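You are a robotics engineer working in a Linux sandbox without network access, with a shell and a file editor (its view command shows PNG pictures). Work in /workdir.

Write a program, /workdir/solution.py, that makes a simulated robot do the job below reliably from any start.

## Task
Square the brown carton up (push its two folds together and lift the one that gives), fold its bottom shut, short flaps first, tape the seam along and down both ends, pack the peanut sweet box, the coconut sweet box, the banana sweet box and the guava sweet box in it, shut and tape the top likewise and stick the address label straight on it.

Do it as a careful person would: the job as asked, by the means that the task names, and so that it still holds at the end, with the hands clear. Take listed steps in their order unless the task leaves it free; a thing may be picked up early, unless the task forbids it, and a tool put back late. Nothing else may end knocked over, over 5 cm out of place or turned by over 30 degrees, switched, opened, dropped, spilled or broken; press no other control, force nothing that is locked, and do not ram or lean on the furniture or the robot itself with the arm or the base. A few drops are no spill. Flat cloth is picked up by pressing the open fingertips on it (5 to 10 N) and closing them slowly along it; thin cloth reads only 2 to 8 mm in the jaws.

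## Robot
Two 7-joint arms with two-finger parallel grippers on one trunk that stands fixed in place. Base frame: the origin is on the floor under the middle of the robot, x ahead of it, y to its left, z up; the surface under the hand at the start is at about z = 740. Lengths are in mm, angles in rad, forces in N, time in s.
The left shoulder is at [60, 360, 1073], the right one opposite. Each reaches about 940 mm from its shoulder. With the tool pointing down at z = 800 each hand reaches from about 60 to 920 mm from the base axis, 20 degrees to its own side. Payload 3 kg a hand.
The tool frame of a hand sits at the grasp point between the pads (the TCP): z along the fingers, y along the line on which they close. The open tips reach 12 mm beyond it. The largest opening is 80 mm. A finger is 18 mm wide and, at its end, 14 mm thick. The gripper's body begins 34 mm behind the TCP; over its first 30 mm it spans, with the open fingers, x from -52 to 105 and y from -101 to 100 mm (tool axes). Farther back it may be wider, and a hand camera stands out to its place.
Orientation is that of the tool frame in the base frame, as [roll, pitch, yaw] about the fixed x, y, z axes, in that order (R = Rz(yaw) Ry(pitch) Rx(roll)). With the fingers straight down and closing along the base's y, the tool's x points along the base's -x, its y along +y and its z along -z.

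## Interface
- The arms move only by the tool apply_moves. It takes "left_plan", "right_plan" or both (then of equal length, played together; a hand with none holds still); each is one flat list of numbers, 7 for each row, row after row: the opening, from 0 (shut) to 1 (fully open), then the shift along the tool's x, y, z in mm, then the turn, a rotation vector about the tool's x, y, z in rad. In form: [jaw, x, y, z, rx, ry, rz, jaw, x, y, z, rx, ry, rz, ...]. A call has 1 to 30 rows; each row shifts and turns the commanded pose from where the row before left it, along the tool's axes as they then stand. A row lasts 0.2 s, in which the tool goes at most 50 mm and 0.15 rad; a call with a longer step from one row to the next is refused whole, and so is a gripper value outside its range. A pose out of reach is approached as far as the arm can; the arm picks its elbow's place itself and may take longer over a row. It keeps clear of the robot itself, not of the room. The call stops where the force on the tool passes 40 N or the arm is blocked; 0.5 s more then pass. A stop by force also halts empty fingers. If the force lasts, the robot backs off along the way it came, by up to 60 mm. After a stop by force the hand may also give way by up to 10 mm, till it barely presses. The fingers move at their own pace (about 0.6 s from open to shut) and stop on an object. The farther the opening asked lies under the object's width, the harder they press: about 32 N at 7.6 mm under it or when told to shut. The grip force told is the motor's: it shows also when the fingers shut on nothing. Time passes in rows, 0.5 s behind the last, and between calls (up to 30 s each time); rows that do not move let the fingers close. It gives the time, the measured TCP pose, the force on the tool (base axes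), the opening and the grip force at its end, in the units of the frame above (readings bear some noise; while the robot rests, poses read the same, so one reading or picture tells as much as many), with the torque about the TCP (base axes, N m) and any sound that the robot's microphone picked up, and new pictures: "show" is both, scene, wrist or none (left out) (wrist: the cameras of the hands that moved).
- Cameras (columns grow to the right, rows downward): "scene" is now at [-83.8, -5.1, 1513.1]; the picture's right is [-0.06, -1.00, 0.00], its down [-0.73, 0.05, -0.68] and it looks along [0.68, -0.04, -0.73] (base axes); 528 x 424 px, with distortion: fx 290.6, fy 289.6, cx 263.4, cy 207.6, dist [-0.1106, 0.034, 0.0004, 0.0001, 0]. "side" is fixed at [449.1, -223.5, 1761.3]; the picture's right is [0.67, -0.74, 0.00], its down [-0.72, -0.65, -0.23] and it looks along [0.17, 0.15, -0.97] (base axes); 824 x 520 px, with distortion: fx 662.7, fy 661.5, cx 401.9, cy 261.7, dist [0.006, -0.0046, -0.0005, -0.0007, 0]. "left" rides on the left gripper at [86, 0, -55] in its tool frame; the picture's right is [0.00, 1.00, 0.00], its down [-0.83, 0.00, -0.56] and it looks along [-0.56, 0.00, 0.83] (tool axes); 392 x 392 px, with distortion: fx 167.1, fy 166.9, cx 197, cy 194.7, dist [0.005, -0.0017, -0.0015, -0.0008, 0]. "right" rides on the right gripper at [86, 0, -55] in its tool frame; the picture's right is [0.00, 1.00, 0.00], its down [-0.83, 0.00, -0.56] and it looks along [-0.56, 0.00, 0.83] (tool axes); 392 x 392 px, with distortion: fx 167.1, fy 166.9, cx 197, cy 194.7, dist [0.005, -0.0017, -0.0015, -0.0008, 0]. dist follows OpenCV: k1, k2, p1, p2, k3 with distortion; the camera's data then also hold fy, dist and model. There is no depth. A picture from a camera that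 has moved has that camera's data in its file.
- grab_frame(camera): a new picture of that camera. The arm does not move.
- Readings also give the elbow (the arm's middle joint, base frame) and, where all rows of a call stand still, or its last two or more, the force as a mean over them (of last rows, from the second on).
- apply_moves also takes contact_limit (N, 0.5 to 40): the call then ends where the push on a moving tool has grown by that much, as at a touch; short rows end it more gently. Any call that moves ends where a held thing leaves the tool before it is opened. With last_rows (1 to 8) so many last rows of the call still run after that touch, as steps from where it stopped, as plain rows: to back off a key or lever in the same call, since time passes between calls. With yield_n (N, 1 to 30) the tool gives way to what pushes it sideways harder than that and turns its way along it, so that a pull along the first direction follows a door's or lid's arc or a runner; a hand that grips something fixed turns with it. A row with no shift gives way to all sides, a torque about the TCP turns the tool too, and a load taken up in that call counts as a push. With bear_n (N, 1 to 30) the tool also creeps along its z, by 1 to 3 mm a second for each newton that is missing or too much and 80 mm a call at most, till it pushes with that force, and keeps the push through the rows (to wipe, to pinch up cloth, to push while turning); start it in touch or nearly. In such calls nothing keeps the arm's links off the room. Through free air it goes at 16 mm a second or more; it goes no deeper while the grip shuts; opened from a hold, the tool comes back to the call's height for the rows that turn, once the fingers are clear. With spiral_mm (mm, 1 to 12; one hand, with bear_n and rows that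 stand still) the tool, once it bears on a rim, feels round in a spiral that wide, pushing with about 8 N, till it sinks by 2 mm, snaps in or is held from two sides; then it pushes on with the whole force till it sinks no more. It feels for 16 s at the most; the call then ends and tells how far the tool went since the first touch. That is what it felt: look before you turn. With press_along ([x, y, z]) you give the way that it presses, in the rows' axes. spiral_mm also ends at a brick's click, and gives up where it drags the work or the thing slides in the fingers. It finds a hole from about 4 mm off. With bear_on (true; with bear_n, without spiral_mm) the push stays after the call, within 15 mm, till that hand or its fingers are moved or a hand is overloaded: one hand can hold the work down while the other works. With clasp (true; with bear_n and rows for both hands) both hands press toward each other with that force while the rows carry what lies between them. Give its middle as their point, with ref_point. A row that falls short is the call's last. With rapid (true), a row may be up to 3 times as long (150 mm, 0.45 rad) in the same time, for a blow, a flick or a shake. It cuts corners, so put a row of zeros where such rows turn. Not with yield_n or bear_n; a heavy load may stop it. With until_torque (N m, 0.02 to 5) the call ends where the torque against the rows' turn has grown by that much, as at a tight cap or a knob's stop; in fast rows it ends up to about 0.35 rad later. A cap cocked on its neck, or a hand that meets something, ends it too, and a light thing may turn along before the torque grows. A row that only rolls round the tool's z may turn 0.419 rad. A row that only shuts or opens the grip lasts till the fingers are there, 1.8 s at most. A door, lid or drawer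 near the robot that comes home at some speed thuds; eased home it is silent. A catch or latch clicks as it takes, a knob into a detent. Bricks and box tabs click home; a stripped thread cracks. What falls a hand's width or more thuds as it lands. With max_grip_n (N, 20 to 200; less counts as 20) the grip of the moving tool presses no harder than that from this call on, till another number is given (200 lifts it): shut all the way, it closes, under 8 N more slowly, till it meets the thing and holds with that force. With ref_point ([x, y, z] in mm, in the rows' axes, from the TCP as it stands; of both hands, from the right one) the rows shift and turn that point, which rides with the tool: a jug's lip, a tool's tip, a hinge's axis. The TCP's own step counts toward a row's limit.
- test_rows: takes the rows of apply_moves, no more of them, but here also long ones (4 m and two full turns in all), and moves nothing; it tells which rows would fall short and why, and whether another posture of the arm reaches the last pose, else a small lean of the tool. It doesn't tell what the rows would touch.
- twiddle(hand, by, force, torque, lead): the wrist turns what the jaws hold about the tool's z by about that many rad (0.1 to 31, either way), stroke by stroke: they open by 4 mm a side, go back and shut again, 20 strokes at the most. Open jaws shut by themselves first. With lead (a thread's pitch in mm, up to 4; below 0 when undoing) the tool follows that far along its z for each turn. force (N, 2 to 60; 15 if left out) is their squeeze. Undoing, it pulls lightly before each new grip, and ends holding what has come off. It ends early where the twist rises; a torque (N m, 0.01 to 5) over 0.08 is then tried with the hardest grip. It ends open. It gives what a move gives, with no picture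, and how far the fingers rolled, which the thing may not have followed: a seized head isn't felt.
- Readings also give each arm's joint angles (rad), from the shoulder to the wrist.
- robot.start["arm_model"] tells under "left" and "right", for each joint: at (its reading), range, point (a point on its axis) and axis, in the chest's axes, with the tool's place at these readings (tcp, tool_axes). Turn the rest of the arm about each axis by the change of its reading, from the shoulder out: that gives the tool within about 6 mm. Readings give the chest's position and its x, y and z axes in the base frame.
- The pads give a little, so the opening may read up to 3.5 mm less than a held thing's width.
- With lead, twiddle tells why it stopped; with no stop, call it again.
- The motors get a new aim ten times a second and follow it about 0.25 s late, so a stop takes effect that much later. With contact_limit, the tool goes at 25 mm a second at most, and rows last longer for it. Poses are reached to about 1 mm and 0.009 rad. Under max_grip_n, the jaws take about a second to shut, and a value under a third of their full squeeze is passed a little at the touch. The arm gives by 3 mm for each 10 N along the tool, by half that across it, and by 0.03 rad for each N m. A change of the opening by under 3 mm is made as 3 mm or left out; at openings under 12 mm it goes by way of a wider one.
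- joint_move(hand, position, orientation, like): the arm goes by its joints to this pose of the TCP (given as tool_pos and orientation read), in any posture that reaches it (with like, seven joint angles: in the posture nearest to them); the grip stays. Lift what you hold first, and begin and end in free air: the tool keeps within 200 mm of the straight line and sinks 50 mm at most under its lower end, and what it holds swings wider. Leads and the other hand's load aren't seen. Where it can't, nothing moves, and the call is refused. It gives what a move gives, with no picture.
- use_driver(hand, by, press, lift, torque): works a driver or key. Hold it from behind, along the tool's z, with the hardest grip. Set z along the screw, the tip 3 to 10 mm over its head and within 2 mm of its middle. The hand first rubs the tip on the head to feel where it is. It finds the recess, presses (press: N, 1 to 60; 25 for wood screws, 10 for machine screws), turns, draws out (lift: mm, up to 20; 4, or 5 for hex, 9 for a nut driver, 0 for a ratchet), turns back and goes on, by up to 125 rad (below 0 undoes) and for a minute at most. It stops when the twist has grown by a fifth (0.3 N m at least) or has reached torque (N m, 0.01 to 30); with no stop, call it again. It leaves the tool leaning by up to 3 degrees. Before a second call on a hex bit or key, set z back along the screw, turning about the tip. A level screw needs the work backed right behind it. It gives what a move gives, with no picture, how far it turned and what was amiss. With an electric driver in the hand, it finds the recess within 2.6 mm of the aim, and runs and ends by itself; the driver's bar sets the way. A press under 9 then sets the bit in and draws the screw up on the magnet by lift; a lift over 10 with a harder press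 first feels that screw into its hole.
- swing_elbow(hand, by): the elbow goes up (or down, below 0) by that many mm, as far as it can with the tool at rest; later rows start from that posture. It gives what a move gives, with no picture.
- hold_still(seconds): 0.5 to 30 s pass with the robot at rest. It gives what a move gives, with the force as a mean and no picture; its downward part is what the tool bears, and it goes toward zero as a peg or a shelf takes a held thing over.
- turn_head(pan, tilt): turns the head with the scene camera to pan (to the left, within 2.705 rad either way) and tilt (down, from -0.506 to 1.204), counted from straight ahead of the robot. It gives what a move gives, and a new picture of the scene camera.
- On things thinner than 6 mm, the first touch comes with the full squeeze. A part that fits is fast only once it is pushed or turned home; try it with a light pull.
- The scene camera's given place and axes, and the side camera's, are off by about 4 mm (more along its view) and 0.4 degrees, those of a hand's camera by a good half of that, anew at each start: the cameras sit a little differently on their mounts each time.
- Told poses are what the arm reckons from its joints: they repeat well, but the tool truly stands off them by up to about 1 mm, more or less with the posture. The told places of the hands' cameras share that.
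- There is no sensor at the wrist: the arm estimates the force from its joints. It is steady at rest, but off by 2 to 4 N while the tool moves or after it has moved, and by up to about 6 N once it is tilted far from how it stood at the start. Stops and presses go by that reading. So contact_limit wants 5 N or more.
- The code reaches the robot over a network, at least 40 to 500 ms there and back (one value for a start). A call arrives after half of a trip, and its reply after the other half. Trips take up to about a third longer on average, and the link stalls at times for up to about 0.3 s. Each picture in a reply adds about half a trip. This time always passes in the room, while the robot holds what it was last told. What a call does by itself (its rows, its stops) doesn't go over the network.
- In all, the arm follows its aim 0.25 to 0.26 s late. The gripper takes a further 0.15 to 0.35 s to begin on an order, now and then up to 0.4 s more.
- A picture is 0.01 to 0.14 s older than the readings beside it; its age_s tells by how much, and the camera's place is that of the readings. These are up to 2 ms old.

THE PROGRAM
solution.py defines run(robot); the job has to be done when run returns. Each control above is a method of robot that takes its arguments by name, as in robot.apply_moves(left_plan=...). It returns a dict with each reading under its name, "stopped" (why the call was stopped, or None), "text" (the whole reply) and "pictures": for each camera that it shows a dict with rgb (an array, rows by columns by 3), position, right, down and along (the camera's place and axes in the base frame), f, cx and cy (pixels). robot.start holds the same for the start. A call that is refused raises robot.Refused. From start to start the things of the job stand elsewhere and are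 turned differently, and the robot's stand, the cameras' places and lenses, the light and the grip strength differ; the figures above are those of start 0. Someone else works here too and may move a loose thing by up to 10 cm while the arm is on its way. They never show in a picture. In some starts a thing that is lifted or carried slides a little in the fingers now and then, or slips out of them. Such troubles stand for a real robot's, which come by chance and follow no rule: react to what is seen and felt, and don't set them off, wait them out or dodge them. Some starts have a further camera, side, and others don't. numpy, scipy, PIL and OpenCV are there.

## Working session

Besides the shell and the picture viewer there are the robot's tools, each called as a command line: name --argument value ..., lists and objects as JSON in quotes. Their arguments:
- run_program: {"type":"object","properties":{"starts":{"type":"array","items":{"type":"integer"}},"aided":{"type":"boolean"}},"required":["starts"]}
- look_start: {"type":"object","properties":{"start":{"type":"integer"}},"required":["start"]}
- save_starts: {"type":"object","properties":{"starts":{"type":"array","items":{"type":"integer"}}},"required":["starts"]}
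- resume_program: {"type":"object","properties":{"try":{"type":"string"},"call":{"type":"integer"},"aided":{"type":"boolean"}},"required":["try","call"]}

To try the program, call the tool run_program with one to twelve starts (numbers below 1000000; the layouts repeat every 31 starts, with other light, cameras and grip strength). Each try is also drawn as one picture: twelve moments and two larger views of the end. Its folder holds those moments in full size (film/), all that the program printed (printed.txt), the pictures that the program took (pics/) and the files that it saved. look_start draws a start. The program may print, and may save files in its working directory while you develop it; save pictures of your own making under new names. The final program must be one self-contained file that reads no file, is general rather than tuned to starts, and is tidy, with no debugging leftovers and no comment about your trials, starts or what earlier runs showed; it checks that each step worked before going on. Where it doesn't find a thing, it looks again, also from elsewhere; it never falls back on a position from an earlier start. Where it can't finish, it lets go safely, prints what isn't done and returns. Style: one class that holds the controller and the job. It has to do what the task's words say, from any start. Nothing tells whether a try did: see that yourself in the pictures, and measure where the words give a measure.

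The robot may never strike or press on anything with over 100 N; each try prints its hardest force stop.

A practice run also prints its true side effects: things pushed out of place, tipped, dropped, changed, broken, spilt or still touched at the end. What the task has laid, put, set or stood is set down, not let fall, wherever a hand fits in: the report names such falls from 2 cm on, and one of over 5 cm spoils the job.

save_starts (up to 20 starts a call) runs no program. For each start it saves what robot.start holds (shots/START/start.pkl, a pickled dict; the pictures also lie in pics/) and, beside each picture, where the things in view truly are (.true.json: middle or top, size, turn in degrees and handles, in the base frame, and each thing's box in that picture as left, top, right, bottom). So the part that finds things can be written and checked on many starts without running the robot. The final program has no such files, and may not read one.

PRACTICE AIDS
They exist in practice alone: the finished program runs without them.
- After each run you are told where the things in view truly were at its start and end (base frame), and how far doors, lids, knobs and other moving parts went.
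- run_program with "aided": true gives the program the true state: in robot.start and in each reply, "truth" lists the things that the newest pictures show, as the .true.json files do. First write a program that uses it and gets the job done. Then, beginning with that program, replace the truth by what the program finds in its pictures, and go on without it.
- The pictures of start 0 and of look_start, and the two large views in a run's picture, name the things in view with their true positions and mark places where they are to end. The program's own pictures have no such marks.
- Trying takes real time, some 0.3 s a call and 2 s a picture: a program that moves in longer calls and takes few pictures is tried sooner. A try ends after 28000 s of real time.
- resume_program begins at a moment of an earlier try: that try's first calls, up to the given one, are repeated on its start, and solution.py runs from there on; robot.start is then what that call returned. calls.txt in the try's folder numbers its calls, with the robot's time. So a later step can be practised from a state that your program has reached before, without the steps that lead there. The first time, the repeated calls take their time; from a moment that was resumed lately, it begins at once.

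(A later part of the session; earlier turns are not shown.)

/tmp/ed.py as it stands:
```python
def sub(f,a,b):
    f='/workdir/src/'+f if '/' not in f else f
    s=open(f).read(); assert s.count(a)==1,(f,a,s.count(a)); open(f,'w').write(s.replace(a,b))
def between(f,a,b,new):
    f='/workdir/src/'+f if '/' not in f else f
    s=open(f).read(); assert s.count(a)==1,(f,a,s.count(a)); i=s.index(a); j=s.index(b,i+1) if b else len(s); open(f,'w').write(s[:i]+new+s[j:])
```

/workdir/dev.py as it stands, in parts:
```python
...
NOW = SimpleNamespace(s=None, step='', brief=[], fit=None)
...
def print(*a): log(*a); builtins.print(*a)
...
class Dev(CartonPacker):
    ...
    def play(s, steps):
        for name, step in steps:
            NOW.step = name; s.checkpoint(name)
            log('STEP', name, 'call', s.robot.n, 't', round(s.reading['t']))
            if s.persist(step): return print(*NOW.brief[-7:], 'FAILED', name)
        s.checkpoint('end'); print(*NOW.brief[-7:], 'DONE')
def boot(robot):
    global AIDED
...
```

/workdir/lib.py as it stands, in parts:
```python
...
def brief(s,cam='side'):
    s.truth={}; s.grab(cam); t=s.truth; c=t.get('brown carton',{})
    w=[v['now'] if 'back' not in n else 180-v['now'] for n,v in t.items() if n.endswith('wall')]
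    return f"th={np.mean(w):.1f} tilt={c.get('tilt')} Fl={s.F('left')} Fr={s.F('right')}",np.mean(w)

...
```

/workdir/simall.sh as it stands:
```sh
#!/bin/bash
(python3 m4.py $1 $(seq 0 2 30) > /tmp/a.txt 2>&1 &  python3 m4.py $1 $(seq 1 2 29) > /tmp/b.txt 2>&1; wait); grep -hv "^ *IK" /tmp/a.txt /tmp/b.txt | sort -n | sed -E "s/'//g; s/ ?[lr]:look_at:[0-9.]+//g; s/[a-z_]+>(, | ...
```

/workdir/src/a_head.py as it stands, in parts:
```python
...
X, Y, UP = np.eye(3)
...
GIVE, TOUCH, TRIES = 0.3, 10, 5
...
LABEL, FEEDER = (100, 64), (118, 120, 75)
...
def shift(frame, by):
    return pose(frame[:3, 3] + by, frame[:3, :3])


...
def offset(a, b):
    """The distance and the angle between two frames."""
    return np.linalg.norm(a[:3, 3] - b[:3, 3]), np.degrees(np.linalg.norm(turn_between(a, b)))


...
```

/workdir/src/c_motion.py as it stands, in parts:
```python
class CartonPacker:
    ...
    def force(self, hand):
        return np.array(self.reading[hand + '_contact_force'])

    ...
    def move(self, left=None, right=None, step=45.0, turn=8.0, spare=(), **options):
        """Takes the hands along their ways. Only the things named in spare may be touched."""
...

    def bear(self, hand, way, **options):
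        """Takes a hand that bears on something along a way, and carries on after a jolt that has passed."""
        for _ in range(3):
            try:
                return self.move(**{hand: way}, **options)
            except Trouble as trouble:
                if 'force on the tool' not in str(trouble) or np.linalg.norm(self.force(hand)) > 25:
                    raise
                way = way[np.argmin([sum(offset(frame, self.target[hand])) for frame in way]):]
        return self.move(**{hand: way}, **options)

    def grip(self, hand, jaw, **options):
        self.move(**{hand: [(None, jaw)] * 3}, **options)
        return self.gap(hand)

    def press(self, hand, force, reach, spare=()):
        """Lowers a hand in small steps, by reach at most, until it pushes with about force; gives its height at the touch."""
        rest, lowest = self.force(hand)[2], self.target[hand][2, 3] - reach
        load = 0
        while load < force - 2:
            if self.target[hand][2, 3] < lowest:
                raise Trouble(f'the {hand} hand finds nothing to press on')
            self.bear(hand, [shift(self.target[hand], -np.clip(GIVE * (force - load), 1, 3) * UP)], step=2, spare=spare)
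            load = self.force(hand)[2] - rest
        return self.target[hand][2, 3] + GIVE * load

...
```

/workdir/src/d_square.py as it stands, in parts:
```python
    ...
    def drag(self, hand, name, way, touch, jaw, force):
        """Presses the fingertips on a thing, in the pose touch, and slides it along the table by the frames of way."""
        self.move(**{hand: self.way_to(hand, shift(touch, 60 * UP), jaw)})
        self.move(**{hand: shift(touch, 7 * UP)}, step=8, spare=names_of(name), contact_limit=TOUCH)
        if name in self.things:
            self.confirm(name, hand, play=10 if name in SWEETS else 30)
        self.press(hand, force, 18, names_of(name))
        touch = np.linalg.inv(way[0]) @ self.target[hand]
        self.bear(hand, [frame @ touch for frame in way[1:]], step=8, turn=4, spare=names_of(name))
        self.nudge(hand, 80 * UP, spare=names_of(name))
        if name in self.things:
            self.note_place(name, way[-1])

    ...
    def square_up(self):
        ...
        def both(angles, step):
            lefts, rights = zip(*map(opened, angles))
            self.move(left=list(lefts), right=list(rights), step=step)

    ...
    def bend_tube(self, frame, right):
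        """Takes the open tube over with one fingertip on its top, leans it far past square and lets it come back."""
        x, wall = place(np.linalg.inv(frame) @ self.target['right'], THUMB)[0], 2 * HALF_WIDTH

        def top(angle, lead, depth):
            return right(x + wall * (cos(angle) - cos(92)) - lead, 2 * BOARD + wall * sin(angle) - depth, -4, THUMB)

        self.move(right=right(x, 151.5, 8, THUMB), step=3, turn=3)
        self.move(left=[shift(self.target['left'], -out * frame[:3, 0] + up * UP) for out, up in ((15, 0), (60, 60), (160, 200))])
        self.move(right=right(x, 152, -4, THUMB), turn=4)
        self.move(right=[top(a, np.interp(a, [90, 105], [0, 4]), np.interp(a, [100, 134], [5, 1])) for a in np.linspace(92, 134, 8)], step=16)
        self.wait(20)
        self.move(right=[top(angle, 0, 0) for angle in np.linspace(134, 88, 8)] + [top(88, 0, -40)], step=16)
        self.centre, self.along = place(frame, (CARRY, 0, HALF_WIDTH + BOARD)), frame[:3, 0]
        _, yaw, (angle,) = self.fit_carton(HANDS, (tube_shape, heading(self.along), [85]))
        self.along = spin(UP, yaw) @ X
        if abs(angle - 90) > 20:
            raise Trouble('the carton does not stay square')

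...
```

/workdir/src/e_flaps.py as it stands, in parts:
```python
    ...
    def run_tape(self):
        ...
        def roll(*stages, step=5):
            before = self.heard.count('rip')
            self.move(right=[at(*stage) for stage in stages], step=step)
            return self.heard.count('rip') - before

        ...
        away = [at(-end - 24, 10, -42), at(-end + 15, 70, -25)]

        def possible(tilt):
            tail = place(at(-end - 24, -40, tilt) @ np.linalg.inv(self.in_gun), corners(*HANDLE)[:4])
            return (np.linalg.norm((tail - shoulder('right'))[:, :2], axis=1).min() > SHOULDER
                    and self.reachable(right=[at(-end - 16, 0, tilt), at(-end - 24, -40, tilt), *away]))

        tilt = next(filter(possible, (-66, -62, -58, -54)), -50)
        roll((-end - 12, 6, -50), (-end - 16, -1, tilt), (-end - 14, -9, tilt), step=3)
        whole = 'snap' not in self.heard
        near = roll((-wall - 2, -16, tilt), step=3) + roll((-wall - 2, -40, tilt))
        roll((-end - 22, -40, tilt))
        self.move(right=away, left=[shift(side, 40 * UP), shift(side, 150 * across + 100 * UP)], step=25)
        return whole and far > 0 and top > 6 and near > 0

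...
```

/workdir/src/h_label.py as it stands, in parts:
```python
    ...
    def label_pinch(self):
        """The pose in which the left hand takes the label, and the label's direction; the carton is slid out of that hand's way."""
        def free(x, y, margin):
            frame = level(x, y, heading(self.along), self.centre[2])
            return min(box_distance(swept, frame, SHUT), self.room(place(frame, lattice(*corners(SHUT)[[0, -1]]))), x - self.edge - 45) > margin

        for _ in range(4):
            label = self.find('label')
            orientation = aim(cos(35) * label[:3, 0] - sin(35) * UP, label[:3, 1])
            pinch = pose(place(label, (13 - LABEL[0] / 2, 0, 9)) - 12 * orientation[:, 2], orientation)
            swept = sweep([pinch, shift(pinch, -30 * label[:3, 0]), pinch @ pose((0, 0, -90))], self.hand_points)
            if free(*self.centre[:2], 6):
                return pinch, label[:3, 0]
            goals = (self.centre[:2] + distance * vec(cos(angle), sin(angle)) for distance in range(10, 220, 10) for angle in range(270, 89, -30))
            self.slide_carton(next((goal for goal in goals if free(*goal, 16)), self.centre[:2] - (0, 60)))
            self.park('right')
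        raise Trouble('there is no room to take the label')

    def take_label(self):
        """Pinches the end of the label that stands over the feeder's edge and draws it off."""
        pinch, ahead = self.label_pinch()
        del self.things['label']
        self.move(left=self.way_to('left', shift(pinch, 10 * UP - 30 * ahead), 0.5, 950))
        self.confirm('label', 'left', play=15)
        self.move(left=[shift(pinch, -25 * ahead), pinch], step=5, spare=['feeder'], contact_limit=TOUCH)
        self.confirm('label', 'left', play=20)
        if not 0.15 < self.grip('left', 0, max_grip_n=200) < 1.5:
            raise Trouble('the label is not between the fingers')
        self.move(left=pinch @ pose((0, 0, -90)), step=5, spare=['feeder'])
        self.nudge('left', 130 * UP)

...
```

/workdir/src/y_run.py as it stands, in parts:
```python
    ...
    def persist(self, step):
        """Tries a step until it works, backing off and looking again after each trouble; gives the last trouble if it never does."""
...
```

View /workdir/v/m.png

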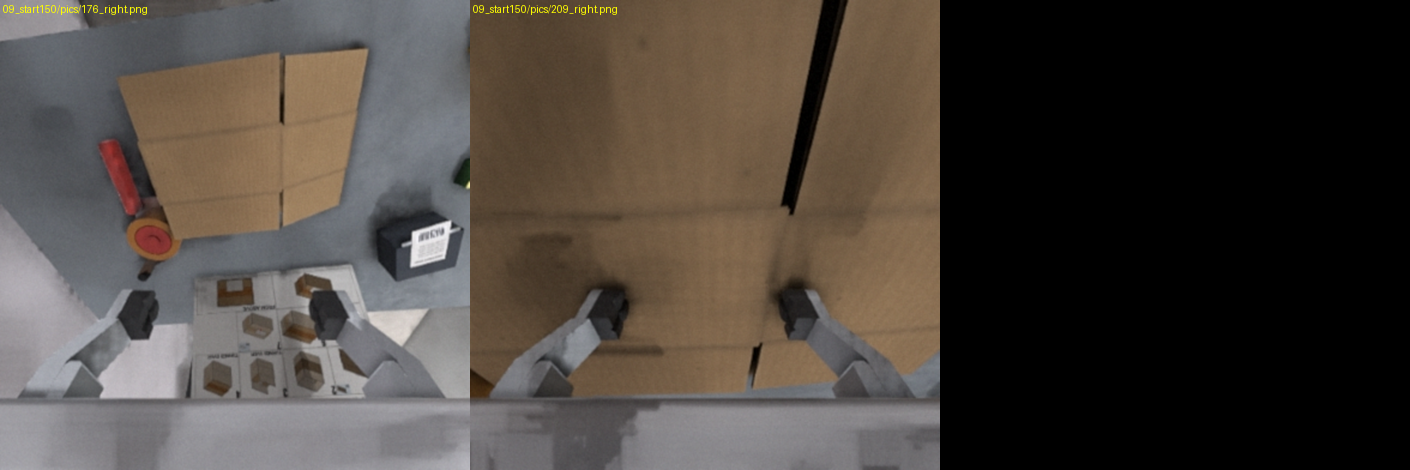

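```bash
cd /workdir; python3 - <<'E'
exec(open('/tmp/ed.py').read())
between('c_motion.py',"    def bear(self, hand, way, **options):","    def grip(self",'''    def bear(self, left=None, right=None, **options):
        """Takes hands that bear on something along their ways, and carries on after a jolt that has passed."""
        ways = self.ways(left, right)
        for _ in range(3):
            try:
                return self.move(**ways, **options)
            except Trouble as trouble:
                if 'force on the tool' not in str(trouble) or max(np.linalg.norm(self.force(hand)) for hand in ways) > 25:
                    raise
                done = np.sum([[sum(offset(frame, self.target[hand])) for frame in way] for hand, way in ways.items()], 0).argmin()
                ways = {hand: way[done:] for hand, way in ways.items()}
        return self.move(**ways, **options)

''')
sub('c_motion.py',"self.bear(hand, [shift(self.target[hand], -np.clip(GIVE * (force - load), 1, 3) * UP)], step=2, spare=spare)","self.bear(**{hand: shift(self.target[hand], -np.clip(GIVE * (force - load), 1, 3) * UP)}, step=2, spare=spare)")
sub('d_square.py',"self.bear(hand, [frame @ touch for frame in way[1:]], step=8","self.bear(**{hand: [frame @ touch for frame in way[1:]]}, step=8")
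sub('d_square.py',"self.move(left=list(lefts), right=list(rights), step=step)","self.bear(left=list(lefts), right=list(rights), step=step)")
sub('d_square.py',"self.move(right=[top(a, np.interp","self.bear(right=[top(a, np.interp")
sub('d_square.py',"self.move(right=[top(angle, 0, 0)","self.bear(right=[top(angle, 0, 0)")
sub('h_label.py',"(13 - LABEL[0] / 2, 0, 9)","(17 - LABEL[0] / 2, 0, 11)")
sub('h_label.py',"shift(pinch, 10 * UP - 30 * ahead), 0.5, 950)","shift(pinch, 10 * UP - 34 * ahead), 0.6, 950)")
sub('h_label.py',"[shift(pinch, -25 * ahead), pinch]","[shift(pinch, -29 * ahead), pinch]")
sub('h_label.py',"shift(pinch, -30 * label[:3, 0])","shift(pinch, -34 * label[:3, 0])")
sub('h_label.py',"if not 0.15 < self.grip","if not 0.05 < self.grip")
sub('e_flaps.py',"""        roll((-end - 12, 6, -50), (-end - 16, -1, tilt), (-end - 14, -9, tilt), step=3)
        whole = 'snap' not in self.heard
        near = roll((-wall - 2, -16, tilt), step=3) + roll((-wall - 2, -40, tilt))
""","""        roll((-end - 12, 6, -50), (-end - 16, -1, tilt), step=3)
        for inside in (-2, 0.5, 3):
            roll((-end - 14, -9, tilt), step=3)
            whole = 'snap' not in self.heard
            near = roll((inside - wall, -16, tilt), step=3) + roll((inside - wall, -40, tilt))
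            if near or 'snap' in self.heard:
                break
""")
E
grep -n "bear(" src/*; ./simall.sh 22 | grep -E "FAIL|Error"; FROM=return_gun2 ./mk exp/full.py 109_start131 trouble2; cat exp/full.py
```

```text
src/c_motion.py:139:    def bear(self, left=None, right=None, **options):
src/c_motion.py:163:            self.bear(**{hand: shift(self.target[hand], -np.clip(GIVE * (force - load), 1, 3) * UP)}, step=2, spare=spare)
src/d_square.py:72:        self.bear(**{hand: [frame @ touch for frame in way[1:]]}, step=8, turn=4, spare=names_of(name))
src/d_square.py:158:            self.bear(left=list(lefts), right=list(rights), step=step)
src/d_square.py:184:        self.bear(right=[top(a, np.interp(a, [90, 105], [0, 4]), np.interp(a, [100, 134], [5, 1])) for a in np.linspace(92, 134, 8)], step=16)
src/d_square.py:186:        self.bear(right=[top(angle, 0, 0) for angle in np.linspace(134, 88, 8)] + [top(88, 0, -40)], step=16)
try 109_start131 call 688 ['688 945.5 s grab_frame\n']

def run(robot):
    s = boot(robot); todo = s.named_steps(); names = [n for n, _ in todo]
    if RESUME_TROUBLE():
        s.retreat()
        if s.flaps: s.find_carton()
    s.play(todo[names.index(FROM) if FROM else 0:names.index(UNTIL) + 1 if UNTIL else None])
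def RESUME_TROUBLE(): return CKNAME.startswith('trouble')
```

resume_program --try "109_start131" --call 688 --aided true

```text
start 131: the program ran to its end; ended at 1121 s after 147 calls; force stops 0; side effects: peanut sweet box was let fall 2 cm into its place; picture: runs/110_start131/film.png
truly, at the start (base frame, mm): brown carton middle [575.0, -213.0, 742.0], turned -78.0 degrees; peanut sweet box middle [474.0, 63.0, 759.0], turned 102.0 degrees; brown carton inside top [532.0, -223.0, 818.0], turned -78.0 degrees; coconut sweet box middle [479.0, 277.0, 757.0], turned 117.0 degrees; banana sweet box middle [601.0, 61.0, 755.0], turned 102.0 degrees; guava sweet box middle [695.0, 53.0, 758.0], turned 74.0 degrees; address label middle [671.0, 215.0, 815.0], turned -90.0 degrees; brown carton back bottom flap middle [519.0, -378.0, 751.0], turned to 0.0 degrees (shut 90.0, open 0.0); brown carton back wall middle [606.0, -360.0, 751.0], turned to 178.0 degrees (shut 90.0, open 0.0); brown carton front bottom flap middle [488.0, -232.0, 742.0], turned to 0.0 degrees (shut 90.0, open 0.0); brown carton back top flap middle [693.0, -342.0, 751.0], turned to 0.0 degrees (shut 90.0, open 0.0); brown carton left bottom flap middle [486.0, -201.0, 748.0], turned to 0.0 degrees (shut 90.0, open 0.0); brown carton left wall middle [569.0, -184.0, 748.0], turned to 2.0 degrees (shut 90.0, open 0.0); label feeder middle [704.0, 215.0, 777.0], turned -90.0 degrees; brown carton front top flap middle [662.0, -195.0, 742.0], turned to 0.0 degrees (shut 90.0, open 0.0); brown carton left top flap middle [652.0, -166.0, 748.0], turned to 0.0 degrees (shut 90.0, open 0.0)
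truly, at the end (base frame, mm): brown carton middle [561.0, -114.0, 792.0], turned 0.0 degrees; peanut sweet box middle [623.0, -191.0, 766.0], turned -179.0 degrees; brown carton inside top [561.0, -191.0, 748.0], turned 0.0 degrees; coconut sweet box middle [512.0, -195.0, 764.0], turned 1.0 degrees; banana sweet box middle [616.0, -189.0, 800.0], turned -179.0 degrees; guava sweet box middle [514.0, -191.0, 799.0], turned 0.0 degrees; address label middle [551.0, -151.0, 845.0], turned -89.0 degrees; brown carton back top flap middle [562.0, -230.0, 843.0], turned to 90.2 degrees (shut 90.0, open 0.0); brown carton back wall middle [563.0, -268.0, 792.0], turned to 90.2 degrees (shut 90.0, open 0.0); brown carton left top flap middle [493.0, -191.0, 839.0], turned to 89.9 degrees (shut 90.0, open 0.0); label feeder middle [704.0, 215.0, 777.0], turned -90.0 degrees; brown carton left wall middle [455.0, -192.0, 792.0], turned to 89.8 degrees (shut 90.0, open 0.0); red tape gun middle [723.0, -566.0, 769.0], turned 14.0 degrees; brown carton right top flap middle [630.0, -190.0, 839.0], turned to 89.9 degrees (shut 90.0, open 0.0); brown carton front top flap middle [561.0, -152.0, 843.0], turned to 90.3 degrees (shut 90.0, open 0.0)
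truly, parts that move: brown carton back bottom flap turns from 90 (shut) to 0 (open) degrees: 0 at the start, -76.8 to 90.2 on the way, 90 at the end; brown carton back wall turns from 90 (shut) to 0 (open) degrees: 178 at the start, 45 to 178 on the way, 90.2 at the end; brown carton front bottom flap turns from 90 (shut) to 0 (open) degrees: 0 at the start, -75.9 to 90.3 on the way, 90 at the end; brown carton back top flap turns from 90 (shut) to 0 (open) degrees: 0 at the start, -77 to 90.3 on the way, 90.2 at the end; brown carton left bottom flap turns from 90 (shut) to 0 (open) degrees: 0 at the start, 0 to 104 on the way, 89.7 at the end; brown carton left wall turns from 90 (shut) to 0 (open) degrees: 2 at the start, 2 to 135 on the way, 89.8 at the end; brown carton front top flap turns from 90 (shut) to 0 (open) degrees: 0 at the start, -74.8 to 90.3 on the way, 90.3 at the end; brown carton left top flap turns from 90 (shut) to 0 (open) degrees: 0 at the start, 0 to 104 on the way, 89.9 at the end
[return_gun2 #742 look_at:741 out of reach: right hand would fall short: row 8, 9, 10, 11, 12, 13, 14, 15] DONE
```

```bash
cd /workdir; cut -c1-170 runs/110_start131/out.txt | head -32; grep take_label runs/110_start131/moves.txt | cut -c1-120;  awk '$1>=736 && $1<=743' runs/110_start131/log.txt | cut -d'|' -f2 | cut -c1-170
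```

```text
  #710 fit_carton:818<fit_carton:1795 card [ 560.3 -197.1   -0.5  113.8  115.1  114.1  108.8] 0.92
      err [-1.7 -6.1  0.5] -1.1 th=90 kB=90 kt=90 fB=90 ft=90 lB=90 lt=90 rt=90
STEP return_gun2 call 710 t 959
  #713 fit_on_edge:716<recognise:705 gun [ 696.8 -310.7  190.2] 0.73
  #713 fit_on_edge:716<recognise:705 gun [ 697.7 -314.1  191.6] 0.64
  #713 see gun False 0.64 [ 894.7 -305. ] 136.5 err [203.7  25. ] 37.5
  #717 fit_on_edge:716<recognise:705 gun [ 649.  -361.4  143.6] 0.60
  #717 fit_on_edge:716<recognise:705 gun [ 669.7 -345.8  166.4] 0.62
  #717 see gun True 0.62 [ 701.9 -329.7] -171.8 err [10.9  0.3] -0.8
  #720 see gun True 0.97 [ 689.6 -328.5] -171.3 err [-1.4  1.5] -0.3
  #726 confirm:787<grip_gun:1184 gun [-0.5  0.8 -0.5] 0.96
  #729 confirm:787<grip_gun:1186 gun [-0.2  0.9 -1.6] 0.91
  MOVED red tape gun [ 691. -330.  769.]@986.5 -> [ 622. -489.  769.]@994.1 yaw 130.0 tilt 0
  MOVED red tape gun [ 622. -489.  769.]@994.1 -> [ 651. -568.  769.]@1000.8 yaw 60.0 tilt 0
  MOVED red tape gun [ 651. -568.  769.]@1000.8 -> [ 723. -566.  769.]@1004.8 yaw 13.0 tilt 0
TROUBLE 742 look_at:741<find:771 out of reach: right hand would fall short: row 8, 9, 10, 11, 12, 13, 14, 15, 16, 17, 18, 19, 20, 21, 22, 23, 24, 25, 26, 27, 28, 29, 30 (
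    left [ 378.   559.3 1101. ] [-0.272, -0.581, -0.255, 2.538, -0.15, 1.171, -0.419]
    right [ 688.7 -592.   837.3] [0.389, 0.944, -0.895, 1.674, 0.867, 0.967, 2.073]
  #763 fit_carton:818<fit_carton:1795 card [ 561.3 -191.1    0.6  105.6  113.8  117.7  100.7] 0.90
      err [-0.7 -0.1  0.5] 0.1 th=90 kB=90 kt=90 fB=90 ft=90 lB=90 lt=90 rt=90
  #766 see gun True 0.94 [ 724.4 -566.3] 13.6 err [ 1.4 -0.3] -0.4
STEP lay_label call 770 t 1038
  #773 see label True 0.98 [669.9 213.5] 0.2 err [-1.1 -1.5] 0.2
  #776 confirm:787<take_label:1616 white [-0.4  3.6 -0.5] 0.89
  #779 confirm:787<take_label:1618 white [ 0.7  3.4 -0.5] 0.78
  #788 fit_carton:818<fit_carton:1795 card [ 561.8 -188.9    0.9  108.6  105.7  127.1  116.1] 0.93
      err [-0.2  2.2  0.6] 0.4 th=90 kB=90 kt=90 ft=90 lB=90 lt=90 rt=90
  #801 find_stuck_label:1649<lay_label:1643 white [ 549.1 -151.9    1.1] 0.91
STEP press_label call 801 t 1076
  #811 fit_carton:818<fit_carton:1795 card [ 561.1 -191.4    0.8  117.9  110.5  121.6   87.6] 0.81
      err [-0.9 -0.4  0.5] 0.2 th=90 kB=90 kt=90 fB=90 ft=90 lB=90 lt=90 rt=90
  #817 find_stuck_label:1649<press_label:1658 white [ 549.1 -152.     0.9] 0.93
775 t=1045 take_label:1615<lay_label:1626 l[592 214 843] F[ 0.8 -0.5  0.3] g48.2 
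778 t=1048 take_label:1617<lay_label:1626 l[627 215 833] F[ 0.2 -0.2  0.3] g48.2 
781 t=1050 take_label:1619<lay_label:1626 l[627 215 833] F[-0.1  0.   0.2] g0.4 
783 t=1054 take_label:1621<lay_label:1626 l[553 213 884] F[-0.8 -1.1  0.5] g0.4 
785 t=1056 take_label:1622<lay_label:1626 l[ 553  213 1014] F[-0.5 -0.5  0.2] g0.4 
 r [689.5, -591.0, 776.8] F[-1.2, 0.1, 0.7] g22.0 q[0.312, 1.021, -0.784, 1.635, 0.883, 0.881, 2.075]  
 r [688.9, -592.2, 777.0] F[-1.2, -0.3, 1.0] g48.1 q[0.311, 1.018, -0.78, 1.641, 0.888, 0.873, 2.066]  
 r [688.7, -592.0, 837.3] F[-1.5, 0.8, -0.5] g48.1 q[0.389, 0.944, -0.895, 1.674, 0.867, 0.967, 2.073]  
```

```bash
cd /workdir; python3 - <<'E'
s=open('dev.py').read()
s=s.replace("if s.persist(step): return print(*NOW.brief[-7:], 'FAILED', name)","""if s.persist(step):
                if name.startswith('return_gun'): NOW.brief.append('GUN NOT BACK'); continue
                return print(*NOW.brief[-7:], 'FAILED', name)""")
open('dev.py','w').write(s)
E
./mk exp/full.py
```

```text
(no output)
```

run_program --starts '[200,201,202,203,204,205,206,207,208,209,216,217]' --aided false

```text
start 200: the program ran to its end; ended at 1212 s after 797 calls; force stops 0; side effects: peanut sweet box was let fall 2 cm into its place; picture: runs/111_start200/film.png
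truly, at the start (base frame, mm): brown carton middle [696.0, -270.0, 742.0], turned -84.0 degrees; peanut sweet box middle [549.0, -95.0, 759.0], turned -65.0 degrees; brown carton inside top [652.0, -274.0, 818.0], turned -84.0 degrees; coconut sweet box middle [561.0, 35.0, 757.0], turned -75.0 degrees; banana sweet box middle [715.0, -70.0, 755.0], turned -129.0 degrees; guava sweet box middle [676.0, 130.0, 758.0], turned 1.0 degrees; address label middle [819.0, 0.0, 815.0], turned -79.0 degrees; brown carton front bottom flap middle [608.0, -279.0, 742.0], turned to 0.0 degrees (shut 90.0, open 0.0); brown carton back bottom flap middle [623.0, -428.0, 751.0], turned to 0.0 degrees (shut 90.0, open 0.0); brown carton left bottom flap middle [608.0, -248.0, 748.0], turned to 0.0 degrees (shut 90.0, open 0.0); brown carton back wall middle [711.0, -419.0, 751.0], turned to 178.0 degrees (shut 90.0, open 0.0); brown carton left wall middle [693.0, -240.0, 748.0], turned to 2.0 degrees (shut 90.0, open 0.0); label feeder middle [851.0, 6.0, 777.0], turned -79.0 degrees; brown carton left top flap middle [777.0, -231.0, 748.0], turned to 0.0 degrees (shut 90.0, open 0.0); brown carton front top flap middle [784.0, -261.0, 742.0], turned to 0.0 degrees (shut 90.0, open 0.0); brown carton back top flap middle [800.0, -410.0, 751.0], turned to 0.0 degrees (shut 90.0, open 0.0)
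truly, at the end (base frame, mm): brown carton middle [613.0, -97.0, 792.0], turned 1.0 degrees; peanut sweet box middle [668.0, -170.0, 766.0], turned 1.0 degrees; brown carton inside top [614.0, -173.0, 748.0], turned 1.0 degrees; coconut sweet box middle [565.0, -179.0, 764.0], turned -178.0 degrees; banana sweet box middle [669.0, -170.0, 800.0], turned -179.0 degrees; guava sweet box middle [566.0, -173.0, 799.0], turned 180.0 degrees; address label middle [601.0, -133.0, 845.0], turned -89.0 degrees; brown carton back top flap middle [615.0, -212.0, 843.0], turned to 90.2 degrees (shut 90.0, open 0.0); brown carton back wall middle [616.0, -250.0, 792.0], turned to 90.3 degrees (shut 90.0, open 0.0); brown carton left top flap middle [546.0, -175.0, 839.0], turned to 89.9 degrees (shut 90.0, open 0.0); red tape gun middle [719.0, -614.0, 769.0], turned 28.0 degrees; brown carton left wall middle [508.0, -175.0, 792.0], turned to 89.7 degrees (shut 90.0, open 0.0)
truly, parts that move: brown carton front bottom flap turns from 90 (shut) to 0 (open) degrees: 0 at the start, -75.8 to 90.3 on the way, 90 at the end; brown carton back bottom flap turns from 90 (shut) to 0 (open) degrees: 0 at the start, -77 to 90.3 on the way, 90 at the end; brown carton left bottom flap turns from 90 (shut) to 0 (open) degrees: 0 at the start, 0 to 104.2 on the way, 89.7 at the end; brown carton back wall turns from 90 (shut) to 0 (open) degrees: 178 at the start, 45 to 178 on the way, 90.3 at the end; brown carton left wall turns from 90 (shut) to 0 (open) degrees: 2 at the start, 2 to 135 on the way, 89.7 at the end; brown carton left top flap turns from 90 (shut) to 0 (open) degrees: 0 at the start, 0 to 103.8 on the way, 89.9 at the end; brown carton front top flap turns from 90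 (shut) to 0 (open) degrees: 0 at the start, -75.6 to 90.3 on the way, 90.2 at the end; brown carton back top flap turns from 90 (shut) to 0 (open) degrees: 0 at the start, -75.6 to 90.3 on the way, 90.2 at the end
DONE

start 201: the program ran to its end; ended at 749 s after 596 calls; force stops 0; side effects: none; picture: runs/111_start201/film.png
truly, at the start (base frame, mm): brown carton middle [570.0, -301.0, 742.0], turned -69.0 degrees; peanut sweet box middle [542.0, -43.0, 759.0], turned -22.0 degrees; brown carton inside top [528.0, -317.0, 818.0], turned -69.0 degrees; coconut sweet box middle [500.0, 133.0, 757.0], turned 7.0 degrees; banana sweet box middle [695.0, -42.0, 755.0], turned -99.0 degrees; guava sweet box middle [657.0, 65.0, 758.0], turned -172.0 degrees; address label middle [808.0, -8.0, 815.0], turned -100.0 degrees; brown carton left bottom flap middle [480.0, -304.0, 748.0], turned to 0.0 degrees (shut 90.0, open 0.0); brown carton left wall middle [559.0, -273.0, 748.0], turned to 2.0 degrees (shut 90.0, open 0.0); brown carton front bottom flap middle [487.0, -333.0, 742.0], turned to 0.0 degrees (shut 90.0, open 0.0); brown carton left top flap middle [638.0, -242.0, 748.0], turned to 0.0 degrees (shut 90.0, open 0.0); brown carton front top flap middle [653.0, -268.0, 742.0], turned to 0.0 degrees (shut 90.0, open 0.0); brown carton back bottom flap middle [542.0, -473.0, 751.0], turned to 0.0 degrees (shut 90.0, open 0.0); brown carton back wall middle [625.0, -440.0, 751.0], turned to 178.0 degrees (shut 90.0, open 0.0); brown carton back top flap middle [707.0, -408.0, 751.0], turned to 0.0 degrees (shut 90.0, open 0.0); label feeder middle [840.0, -14.0, 777.0], turned -100.0 degrees
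truly, at the end (base frame, mm): brown carton middle [539.0, -135.0, 866.0], turned -179.0 degrees; peanut sweet box middle [630.0, 175.0, 759.0], turned 0.0 degrees; brown carton inside top [540.0, -212.0, 911.0], turned -179.0 degrees; coconut sweet box middle [500.0, 133.0, 757.0], turned 7.0 degrees; banana sweet box middle [754.0, 152.0, 755.0], turned 90.0 degrees; guava sweet box middle [657.0, 65.0, 758.0], turned -172.0 degrees; address label middle [808.0, -8.0, 815.0], turned -100.0 degrees; brown carton back bottom flap middle [541.0, -259.0, 941.0], turned to 51.9 degrees (shut 90.0, open 0.0); brown carton back wall middle [541.0, -289.0, 866.0], turned to 90.1 degrees (shut 90.0, open 0.0); brown carton right bottom flap middle [472.0, -213.0, 915.0], turned to 87.1 degrees (shut 90.0, open 0.0); brown carton right wall middle [433.0, -214.0, 866.0], turned to 89.9 degrees (shut 90.0, open 0.0); brown carton back top flap middle [541.0, -288.0, 778.0], turned to 1.3 degrees (shut 90.0, open 0.0); brown carton left bottom flap middle [609.0, -211.0, 915.0], turned to 87.1 degrees (shut 90.0, open 0.0); brown carton front bottom flap middle [540.0, -165.0, 941.0], turned to 51.9 degrees (shut 90.0, open 0.0); brown carton right top flap middle [433.0, -213.0, 782.0], turned to -0.0 degrees (shut 90.0, open 0.0); brown carton left wall middle [647.0, -210.0, 866.0], turned to 89.9 degrees (shut 90.0, open 0.0)
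truly, parts that move: brown carton left bottom flap turns from 90 (shut) to 0 (open) degrees: 0 at the start, 0 to 103.3 on the way, 87.1 at the end; brown carton left wall turns from 90 (shut) to 0 (open) degrees: 2 at the start, 2 to 135 on the way, 89.9 at the end; brown carton front bottom flap turns from 90 (shut) to 0 (open) degrees: 0 at the start, -75.4 to 90 on the way, 51.9 at the end; brown carton left top flap turns from 90 (shut) to 0 (open) degrees: 0 at the start, -0.5 to 0 on the way, -0.5 at the end; brown carton front top flap turns from 90 (shut) to 0 (open) degrees: 0 at the start, -0.3 to 1.6 on the way, 1.2 at the end; brown carton back bottom flap turns from 90 (shut) to 0 (open) degrees: 0 at the start, -76.9 to 89.9 on the way, 51.9 at the end; brown carton back wall turns from 90 (shut) to 0 (open) degrees: 178 at the start, 45 to 178 on the way, 90.1 at the end; brown carton back top flap turns from 90 (shut) to 0 (open) degrees: 0 at the start, -0.1 to 2.5 on the way, 1.3 at the end
[tape #341 run_tape:1363 stopped in row 13 (right hand): the held thing left the tool] [tape #423 search:764 not found: gun] [tape #503 topple_gun:1249 there is no room to lay the tape gun down] [tape #534 topple_gun:1249 there is no room to lay the tape gun down] [tape #577 topple_gun:1249 there is no room to lay the tape gun down] FAILED tape

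start 202: the program ran to its end; ended at 1300 s after 923 calls; force stops 0; side effects: none; picture: runs/111_start202/film.png
truly, at the start (base frame, mm): brown carton middle [580.0, -289.0, 742.0], turned -57.0 degrees; peanut sweet box middle [530.0, -75.0, 759.0], turned 4.0 degrees; brown carton inside top [542.0, -313.0, 818.0], turned -57.0 degrees; coconut sweet box middle [583.0, 214.0, 757.0], turned 8.0 degrees; banana sweet box middle [673.0, -6.0, 755.0], turned -75.0 degrees; guava sweet box middle [744.0, 109.0, 758.0], turned 111.0 degrees; address label middle [825.0, -103.0, 815.0], turned -62.0 degrees; brown carton left bottom flap middle [492.0, -309.0, 748.0], turned to 0.0 degrees (shut 90.0, open 0.0); brown carton front bottom flap middle [505.0, -336.0, 742.0], turned to 0.0 degrees (shut 90.0, open 0.0); brown carton back bottom flap middle [585.0, -463.0, 751.0], turned to 0.0 degrees (shut 90.0, open 0.0); brown carton left wall middle [564.0, -263.0, 748.0], turned to 2.0 degrees (shut 90.0, open 0.0); brown carton back wall middle [660.0, -415.0, 751.0], turned to 178.0 degrees (shut 90.0, open 0.0); brown carton left top flap middle [635.0, -218.0, 748.0], turned to 0.0 degrees (shut 90.0, open 0.0); brown carton front top flap middle [655.0, -241.0, 742.0], turned to 0.0 degrees (shut 90.0, open 0.0); brown carton back top flap middle [735.0, -367.0, 751.0], turned to 0.0 degrees (shut 90.0, open 0.0); label feeder middle [854.0, -88.0, 777.0], turned -62.0 degrees
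truly, at the end (base frame, mm): brown carton middle [567.0, -267.0, 792.0], turned 0.0 degrees; peanut sweet box middle [626.0, -346.0, 766.0], turned 0.0 degrees; brown carton inside top [567.0, -343.0, 748.0], turned 0.0 degrees; coconut sweet box middle [517.0, -344.0, 764.0], turned -179.0 degrees; banana sweet box middle [625.0, -339.0, 800.0], turned 1.0 degrees; guava sweet box middle [519.0, -341.0, 799.0], turned 0.0 degrees; address label middle [825.0, -103.0, 815.0], turned -62.0 degrees; brown carton left top flap middle [499.0, -344.0, 839.0], turned to 90.0 degrees (shut 90.0, open 0.0); brown carton back top flap middle [567.0, -382.0, 843.0], turned to 90.3 degrees (shut 90.0, open 0.0); brown carton back wall middle [567.0, -420.0, 792.0], turned to 90.1 degrees (shut 90.0, open 0.0); brown carton left wall middle [460.0, -344.0, 792.0], turned to 89.9 degrees (shut 90.0, open 0.0); brown carton front top flap middle [567.0, -305.0, 843.0], turned to 90.3 degrees (shut 90.0, open 0.0); brown carton left bottom flap middle [499.0, -344.0, 745.0], turned to 89.7 degrees (shut 90.0, open 0.0); brown carton back bottom flap middle [567.0, -382.0, 742.0], turned to 90.0 degrees (shut 90.0, open 0.0); brown carton front bottom flap middle [567.0, -305.0, 742.0], turned to 90.0 degrees (shut 90.0, open 0.0)
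truly, parts that move: brown carton left bottom flap turns from 90 (shut) to 0 (open) degrees: 0 at the start, 0 to 103.3 on the way, 89.7 at the end; brown carton front bottom flap turns from 90 (shut) to 0 (open) degrees: 0 at the start, -75.6 to 90.3 on the way, 90 at the end; brown carton back bottom flap turns from 90 (shut) to 0 (open) degrees: 0 at the start, -77.1 to 90.3 on the way, 90 at the end; brown carton left wall turns from 90 (shut) to 0 (open) degrees: 2 at the start, 2 to 135 on the way, 89.9 at the end; brown carton back wall turns from 90 (shut) to 0 (open) degrees: 178 at the start, 45 to 178 on the way, 90.1 at the end; brown carton left top flap turns from 90 (shut) to 0 (open) degrees: 0 at the start, 0 to 102.6 on the way, 90 at the end; brown carton front top flap turns from 90 (shut) to 0 (open) degrees: 0 at the start, -76.7 to 90.3 on the way, 90.3 at the end; brown carton back top flap turns from 90 (shut) to 0 (open) degrees: 0 at the start, -77.1 to 90.3 on the way, 90.3 at the end
[lay_label #784 take_label:1617 out of reach: left hand would fall short: row 4, 6, 8 (row 4: the arm is st] [lay_label #814 take_label:1617 out of reach: left hand would fall short: row 4, 6, 8 (row 4: the arm is st] [lay_label #844 take_label:1617 out of reach: left hand would fall short: row 3, 5, 7 (row 3: the arm is st] [lay_label #874 take_label:1617 out of reach: left hand would fall short: row 4, 6, 8 (row 4: the arm is st] [lay_label #904 take_label:1617 out of reach: left hand would fall short: row 4, 6, 8 (row 4: the arm is st] FAILED lay_label

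start 203: the program ran to its end; ended at 1081 s after 750 calls; force stops 0; side effects: peanut sweet box was let fall 2 cm into its place; picture: runs/111_start203/film.png
truly, at the start (base frame, mm): brown carton middle [700.0, -205.0, 742.0], turned -90.0 degrees; peanut sweet box middle [586.0, -20.0, 759.0], turned -135.0 degrees; brown carton inside top [655.0, -205.0, 818.0], turned -90.0 degrees; coconut sweet box middle [555.0, 154.0, 757.0], turned -177.0 degrees; banana sweet box middle [702.0, -22.0, 755.0], turned -149.0 degrees; guava sweet box middle [708.0, 204.0, 758.0], turned -72.0 degrees; address label middle [813.0, 60.0, 815.0], turned -90.0 degrees; brown carton back bottom flap middle [611.0, -355.0, 751.0], turned to 0.0 degrees (shut 90.0, open 0.0); brown carton front bottom flap middle [611.0, -205.0, 742.0], turned to 0.0 degrees (shut 90.0, open 0.0); brown carton left bottom flap middle [615.0, -175.0, 748.0], turned to 0.0 degrees (shut 90.0, open 0.0); brown carton back wall middle [700.0, -355.0, 751.0], turned to 178.0 degrees (shut 90.0, open 0.0); brown carton left wall middle [700.0, -175.0, 748.0], turned to 2.0 degrees (shut 90.0, open 0.0); label feeder middle [846.0, 60.0, 777.0], turned -90.0 degrees; brown carton back top flap middle [789.0, -355.0, 751.0], turned to 0.0 degrees (shut 90.0, open 0.0); brown carton front top flap middle [789.0, -205.0, 742.0], turned to 0.0 degrees (shut 90.0, open 0.0); brown carton left top flap middle [785.0, -175.0, 748.0], turned to 0.0 degrees (shut 90.0, open 0.0)
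truly, at the end (base frame, mm): brown carton middle [616.0, -52.0, 792.0], turned 0.0 degrees; peanut sweet box middle [676.0, -131.0, 766.0], turned 0.0 degrees; brown carton inside top [616.0, -129.0, 748.0], turned 0.0 degrees; coconut sweet box middle [568.0, -135.0, 764.0], turned -2.0 degrees; banana sweet box middle [668.0, -127.0, 800.0], turned -180.0 degrees; guava sweet box middle [567.0, -129.0, 799.0], turned 180.0 degrees; address label middle [603.0, -87.0, 845.0], turned -90.0 degrees; red tape gun middle [716.0, -618.0, 769.0], turned 10.0 degrees
truly, parts that move: brown carton back bottom flap turns from 90 (shut) to 0 (open) degrees: 0 at the start, -75 to 90.3 on the way, 90 at the end; brown carton front bottom flap turns from 90 (shut) to 0 (open) degrees: 0 at the start, -76.9 to 90.3 on the way, 90 at the end; brown carton left bottom flap turns from 90 (shut) to 0 (open) degrees: 0 at the start, 0 to 102.2 on the way, 89.7 at the end; brown carton back wall turns from 90 (shut) to 0 (open) degrees: 178 at the start, 45 to 178 on the way, 90.2 at the end; brown carton left wall turns from 90 (shut) to 0 (open) degrees: 2 at the start, 2 to 135 on the way, 89.8 at the end; brown carton back top flap turns from 90 (shut) to 0 (open) degrees: 0 at the start, -76.4 to 90.3 on the way, 90.3 at the end; brown carton front top flap turns from 90 (shut) to 0 (open) degrees: 0 at the start, -76.4 to 90.3 on the way, 90.3 at the end; brown carton left top flap turns from 90 (shut) to 0 (open) degrees: 0 at the start, 0 to 102.2 on the way, 90 at the end
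DONE

start 204: the program ran to its end; ended at 1092 s after 905 calls; force stops 1, the hardest at 40 N; side effects: coconut sweet box was let fall 2 cm into its place; picture: runs/111_start204/film.png
truly, at the start (base frame, mm): brown carton middle [668.0, -228.0, 742.0], turned -99.0 degrees; peanut sweet box middle [759.0, 198.0, 759.0], turned -154.0 degrees; brown carton inside top [624.0, -221.0, 818.0], turned -99.0 degrees; coconut sweet box middle [548.0, 120.0, 757.0], turned -39.0 degrees; banana sweet box middle [626.0, 13.0, 755.0], turned 144.0 degrees; guava sweet box middle [549.0, 215.0, 758.0], turned -170.0 degrees; address label middle [813.0, 60.0, 815.0], turned -90.0 degrees; brown carton back bottom flap middle [556.0, -362.0, 751.0], turned to 0.0 degrees (shut 90.0, open 0.0); brown carton front bottom flap middle [580.0, -214.0, 742.0], turned to 0.0 degrees (shut 90.0, open 0.0); brown carton left bottom flap middle [589.0, -185.0, 748.0], turned to 0.0 degrees (shut 90.0, open 0.0); brown carton back wall middle [644.0, -376.0, 751.0], turned to 178.0 degrees (shut 90.0, open 0.0); brown carton left wall middle [673.0, -198.0, 748.0], turned to 2.0 degrees (shut 90.0, open 0.0); brown carton back top flap middle [732.0, -390.0, 751.0], turned to 0.0 degrees (shut 90.0, open 0.0); brown carton left top flap middle [756.0, -212.0, 748.0], turned to 0.0 degrees (shut 90.0, open 0.0); brown carton front top flap middle [755.0, -242.0, 742.0], turned to 0.0 degrees (shut 90.0, open 0.0); label feeder middle [846.0, 60.0, 777.0], turned -90.0 degrees
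truly, at the end (base frame, mm): brown carton middle [594.0, -83.0, 792.0], turned 0.0 degrees; peanut sweet box middle [655.0, -162.0, 766.0], turned -180.0 degrees; brown carton inside top [594.0, -160.0, 748.0], turned 0.0 degrees; coconut sweet box middle [547.0, -166.0, 764.0], turned -178.0 degrees; banana sweet box middle [649.0, -159.0, 800.0], turned -180.0 degrees; guava sweet box middle [549.0, -160.0, 799.0], turned -1.0 degrees; address label middle [581.0, -122.0, 845.0], turned -89.0 degrees; brown carton back top flap middle [594.0, -199.0, 843.0], turned to 90.3 degrees (shut 90.0, open 0.0); brown carton back wall middle [595.0, -237.0, 792.0], turned to 90.2 degrees (shut 90.0, open 0.0); brown carton left top flap middle [526.0, -160.0, 839.0], turned to 89.9 degrees (shut 90.0, open 0.0); red tape gun middle [716.0, -619.0, 769.0], turned 11.0 degrees
truly, parts that move: brown carton back bottom flap turns from 90 (shut) to 0 (open) degrees: 0 at the start, -76.6 to 90.3 on the way, 90 at the end; brown carton front bottom flap turns from 90 (shut) to 0 (open) degrees: 0 at the start, -75.4 to 90.3 on the way, 90 at the end; brown carton left bottom flap turns from 90 (shut) to 0 (open) degrees: 0 at the start, 0 to 104 on the way, 89.7 at the end; brown carton back wall turns from 90 (shut) to 0 (open) degrees: 178 at the start, 45 to 178 on the way, 90.2 at the end; brown carton left wall turns from 90 (shut) to 0 (open) degrees: 2 at the start, 2 to 135 on the way, 89.8 at the end; brown carton back top flap turns from 90 (shut) to 0 (open) degrees: 0 at the start, -76.8 to 90.3 on the way, 90.3 at the end; brown carton left top flap turns from 90 (shut) to 0 (open) degrees: 0 at the start, 0 to 103.6 on the way, 89.9 at the end; brown carton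 front top flap turns from 90 (shut) to 0 (open) degrees: 0 at the start, -75.2 to 90.3 on the way, 90.3 at the end
[square_up #47 take_sweet:1493 stopped in row 9 (left hand): the force on the tool passed its limit at 40 ] [square_up #84 take_sweet:1499 stopped in row 8 (left hand): the held thing left the tool] [square_up #187 set_down:1504 stopped in row 7 (left hand): the held thing left the tool] DONE

start 205: the program ran to its end; ended at 1507 s after 1011 calls; force stops 6, the hardest at 40 N; side effects: peanut sweet box was let fall 2 cm into its place; coconut sweet box was let fall 3 cm into its place; picture: runs/111_start205/film.png
truly, at the start (base frame, mm): brown carton middle [726.0, -192.0, 742.0], turned -88.0 degrees; peanut sweet box middle [595.0, 27.0, 759.0], turned 65.0 degrees; brown carton inside top [682.0, -194.0, 818.0], turned -88.0 degrees; coconut sweet box middle [565.0, 163.0, 757.0], turned -75.0 degrees; banana sweet box middle [680.0, 24.0, 755.0], turned -88.0 degrees; guava sweet box middle [692.0, 195.0, 758.0], turned -98.0 degrees; address label middle [762.0, 45.0, 815.0], turned -97.0 degrees; brown carton front bottom flap middle [638.0, -195.0, 742.0], turned to 0.0 degrees (shut 90.0, open 0.0); brown carton left bottom flap middle [641.0, -165.0, 748.0], turned to 0.0 degrees (shut 90.0, open 0.0); brown carton back bottom flap middle [643.0, -345.0, 751.0], turned to 0.0 degrees (shut 90.0, open 0.0); brown carton left wall middle [725.0, -162.0, 748.0], turned to 2.0 degrees (shut 90.0, open 0.0); brown carton back wall middle [731.0, -342.0, 751.0], turned to 178.0 degrees (shut 90.0, open 0.0); brown carton left top flap middle [810.0, -160.0, 748.0], turned to 0.0 degrees (shut 90.0, open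 0.0); brown carton front top flap middle [815.0, -189.0, 742.0], turned to 0.0 degrees (shut 90.0, open 0.0); label feeder middle [795.0, 40.0, 777.0], turned -97.0 degrees; brown carton back top flap middle [820.0, -339.0, 751.0], turned to 0.0 degrees (shut 90.0, open 0.0)
truly, at the end (base frame, mm): brown carton middle [586.0, -81.0, 792.0], turned 0.0 degrees; peanut sweet box middle [648.0, -158.0, 766.0], turned 0.0 degrees; brown carton inside top [587.0, -158.0, 748.0], turned 0.0 degrees; coconut sweet box middle [537.0, -161.0, 764.0], turned 180.0 degrees; banana sweet box middle [642.0, -155.0, 800.0], turned 1.0 degrees; guava sweet box middle [537.0, -157.0, 799.0], turned 179.0 degrees; address label middle [575.0, -119.0, 845.0], turned -89.0 degrees; brown carton back top flap middle [587.0, -196.0, 843.0], turned to 90.2 degrees (shut 90.0, open 0.0); brown carton back wall middle [587.0, -235.0, 792.0], turned to 90.2 degrees (shut 90.0, open 0.0); brown carton left top flap middle [518.0, -158.0, 839.0], turned to 89.9 degrees (shut 90.0, open 0.0)
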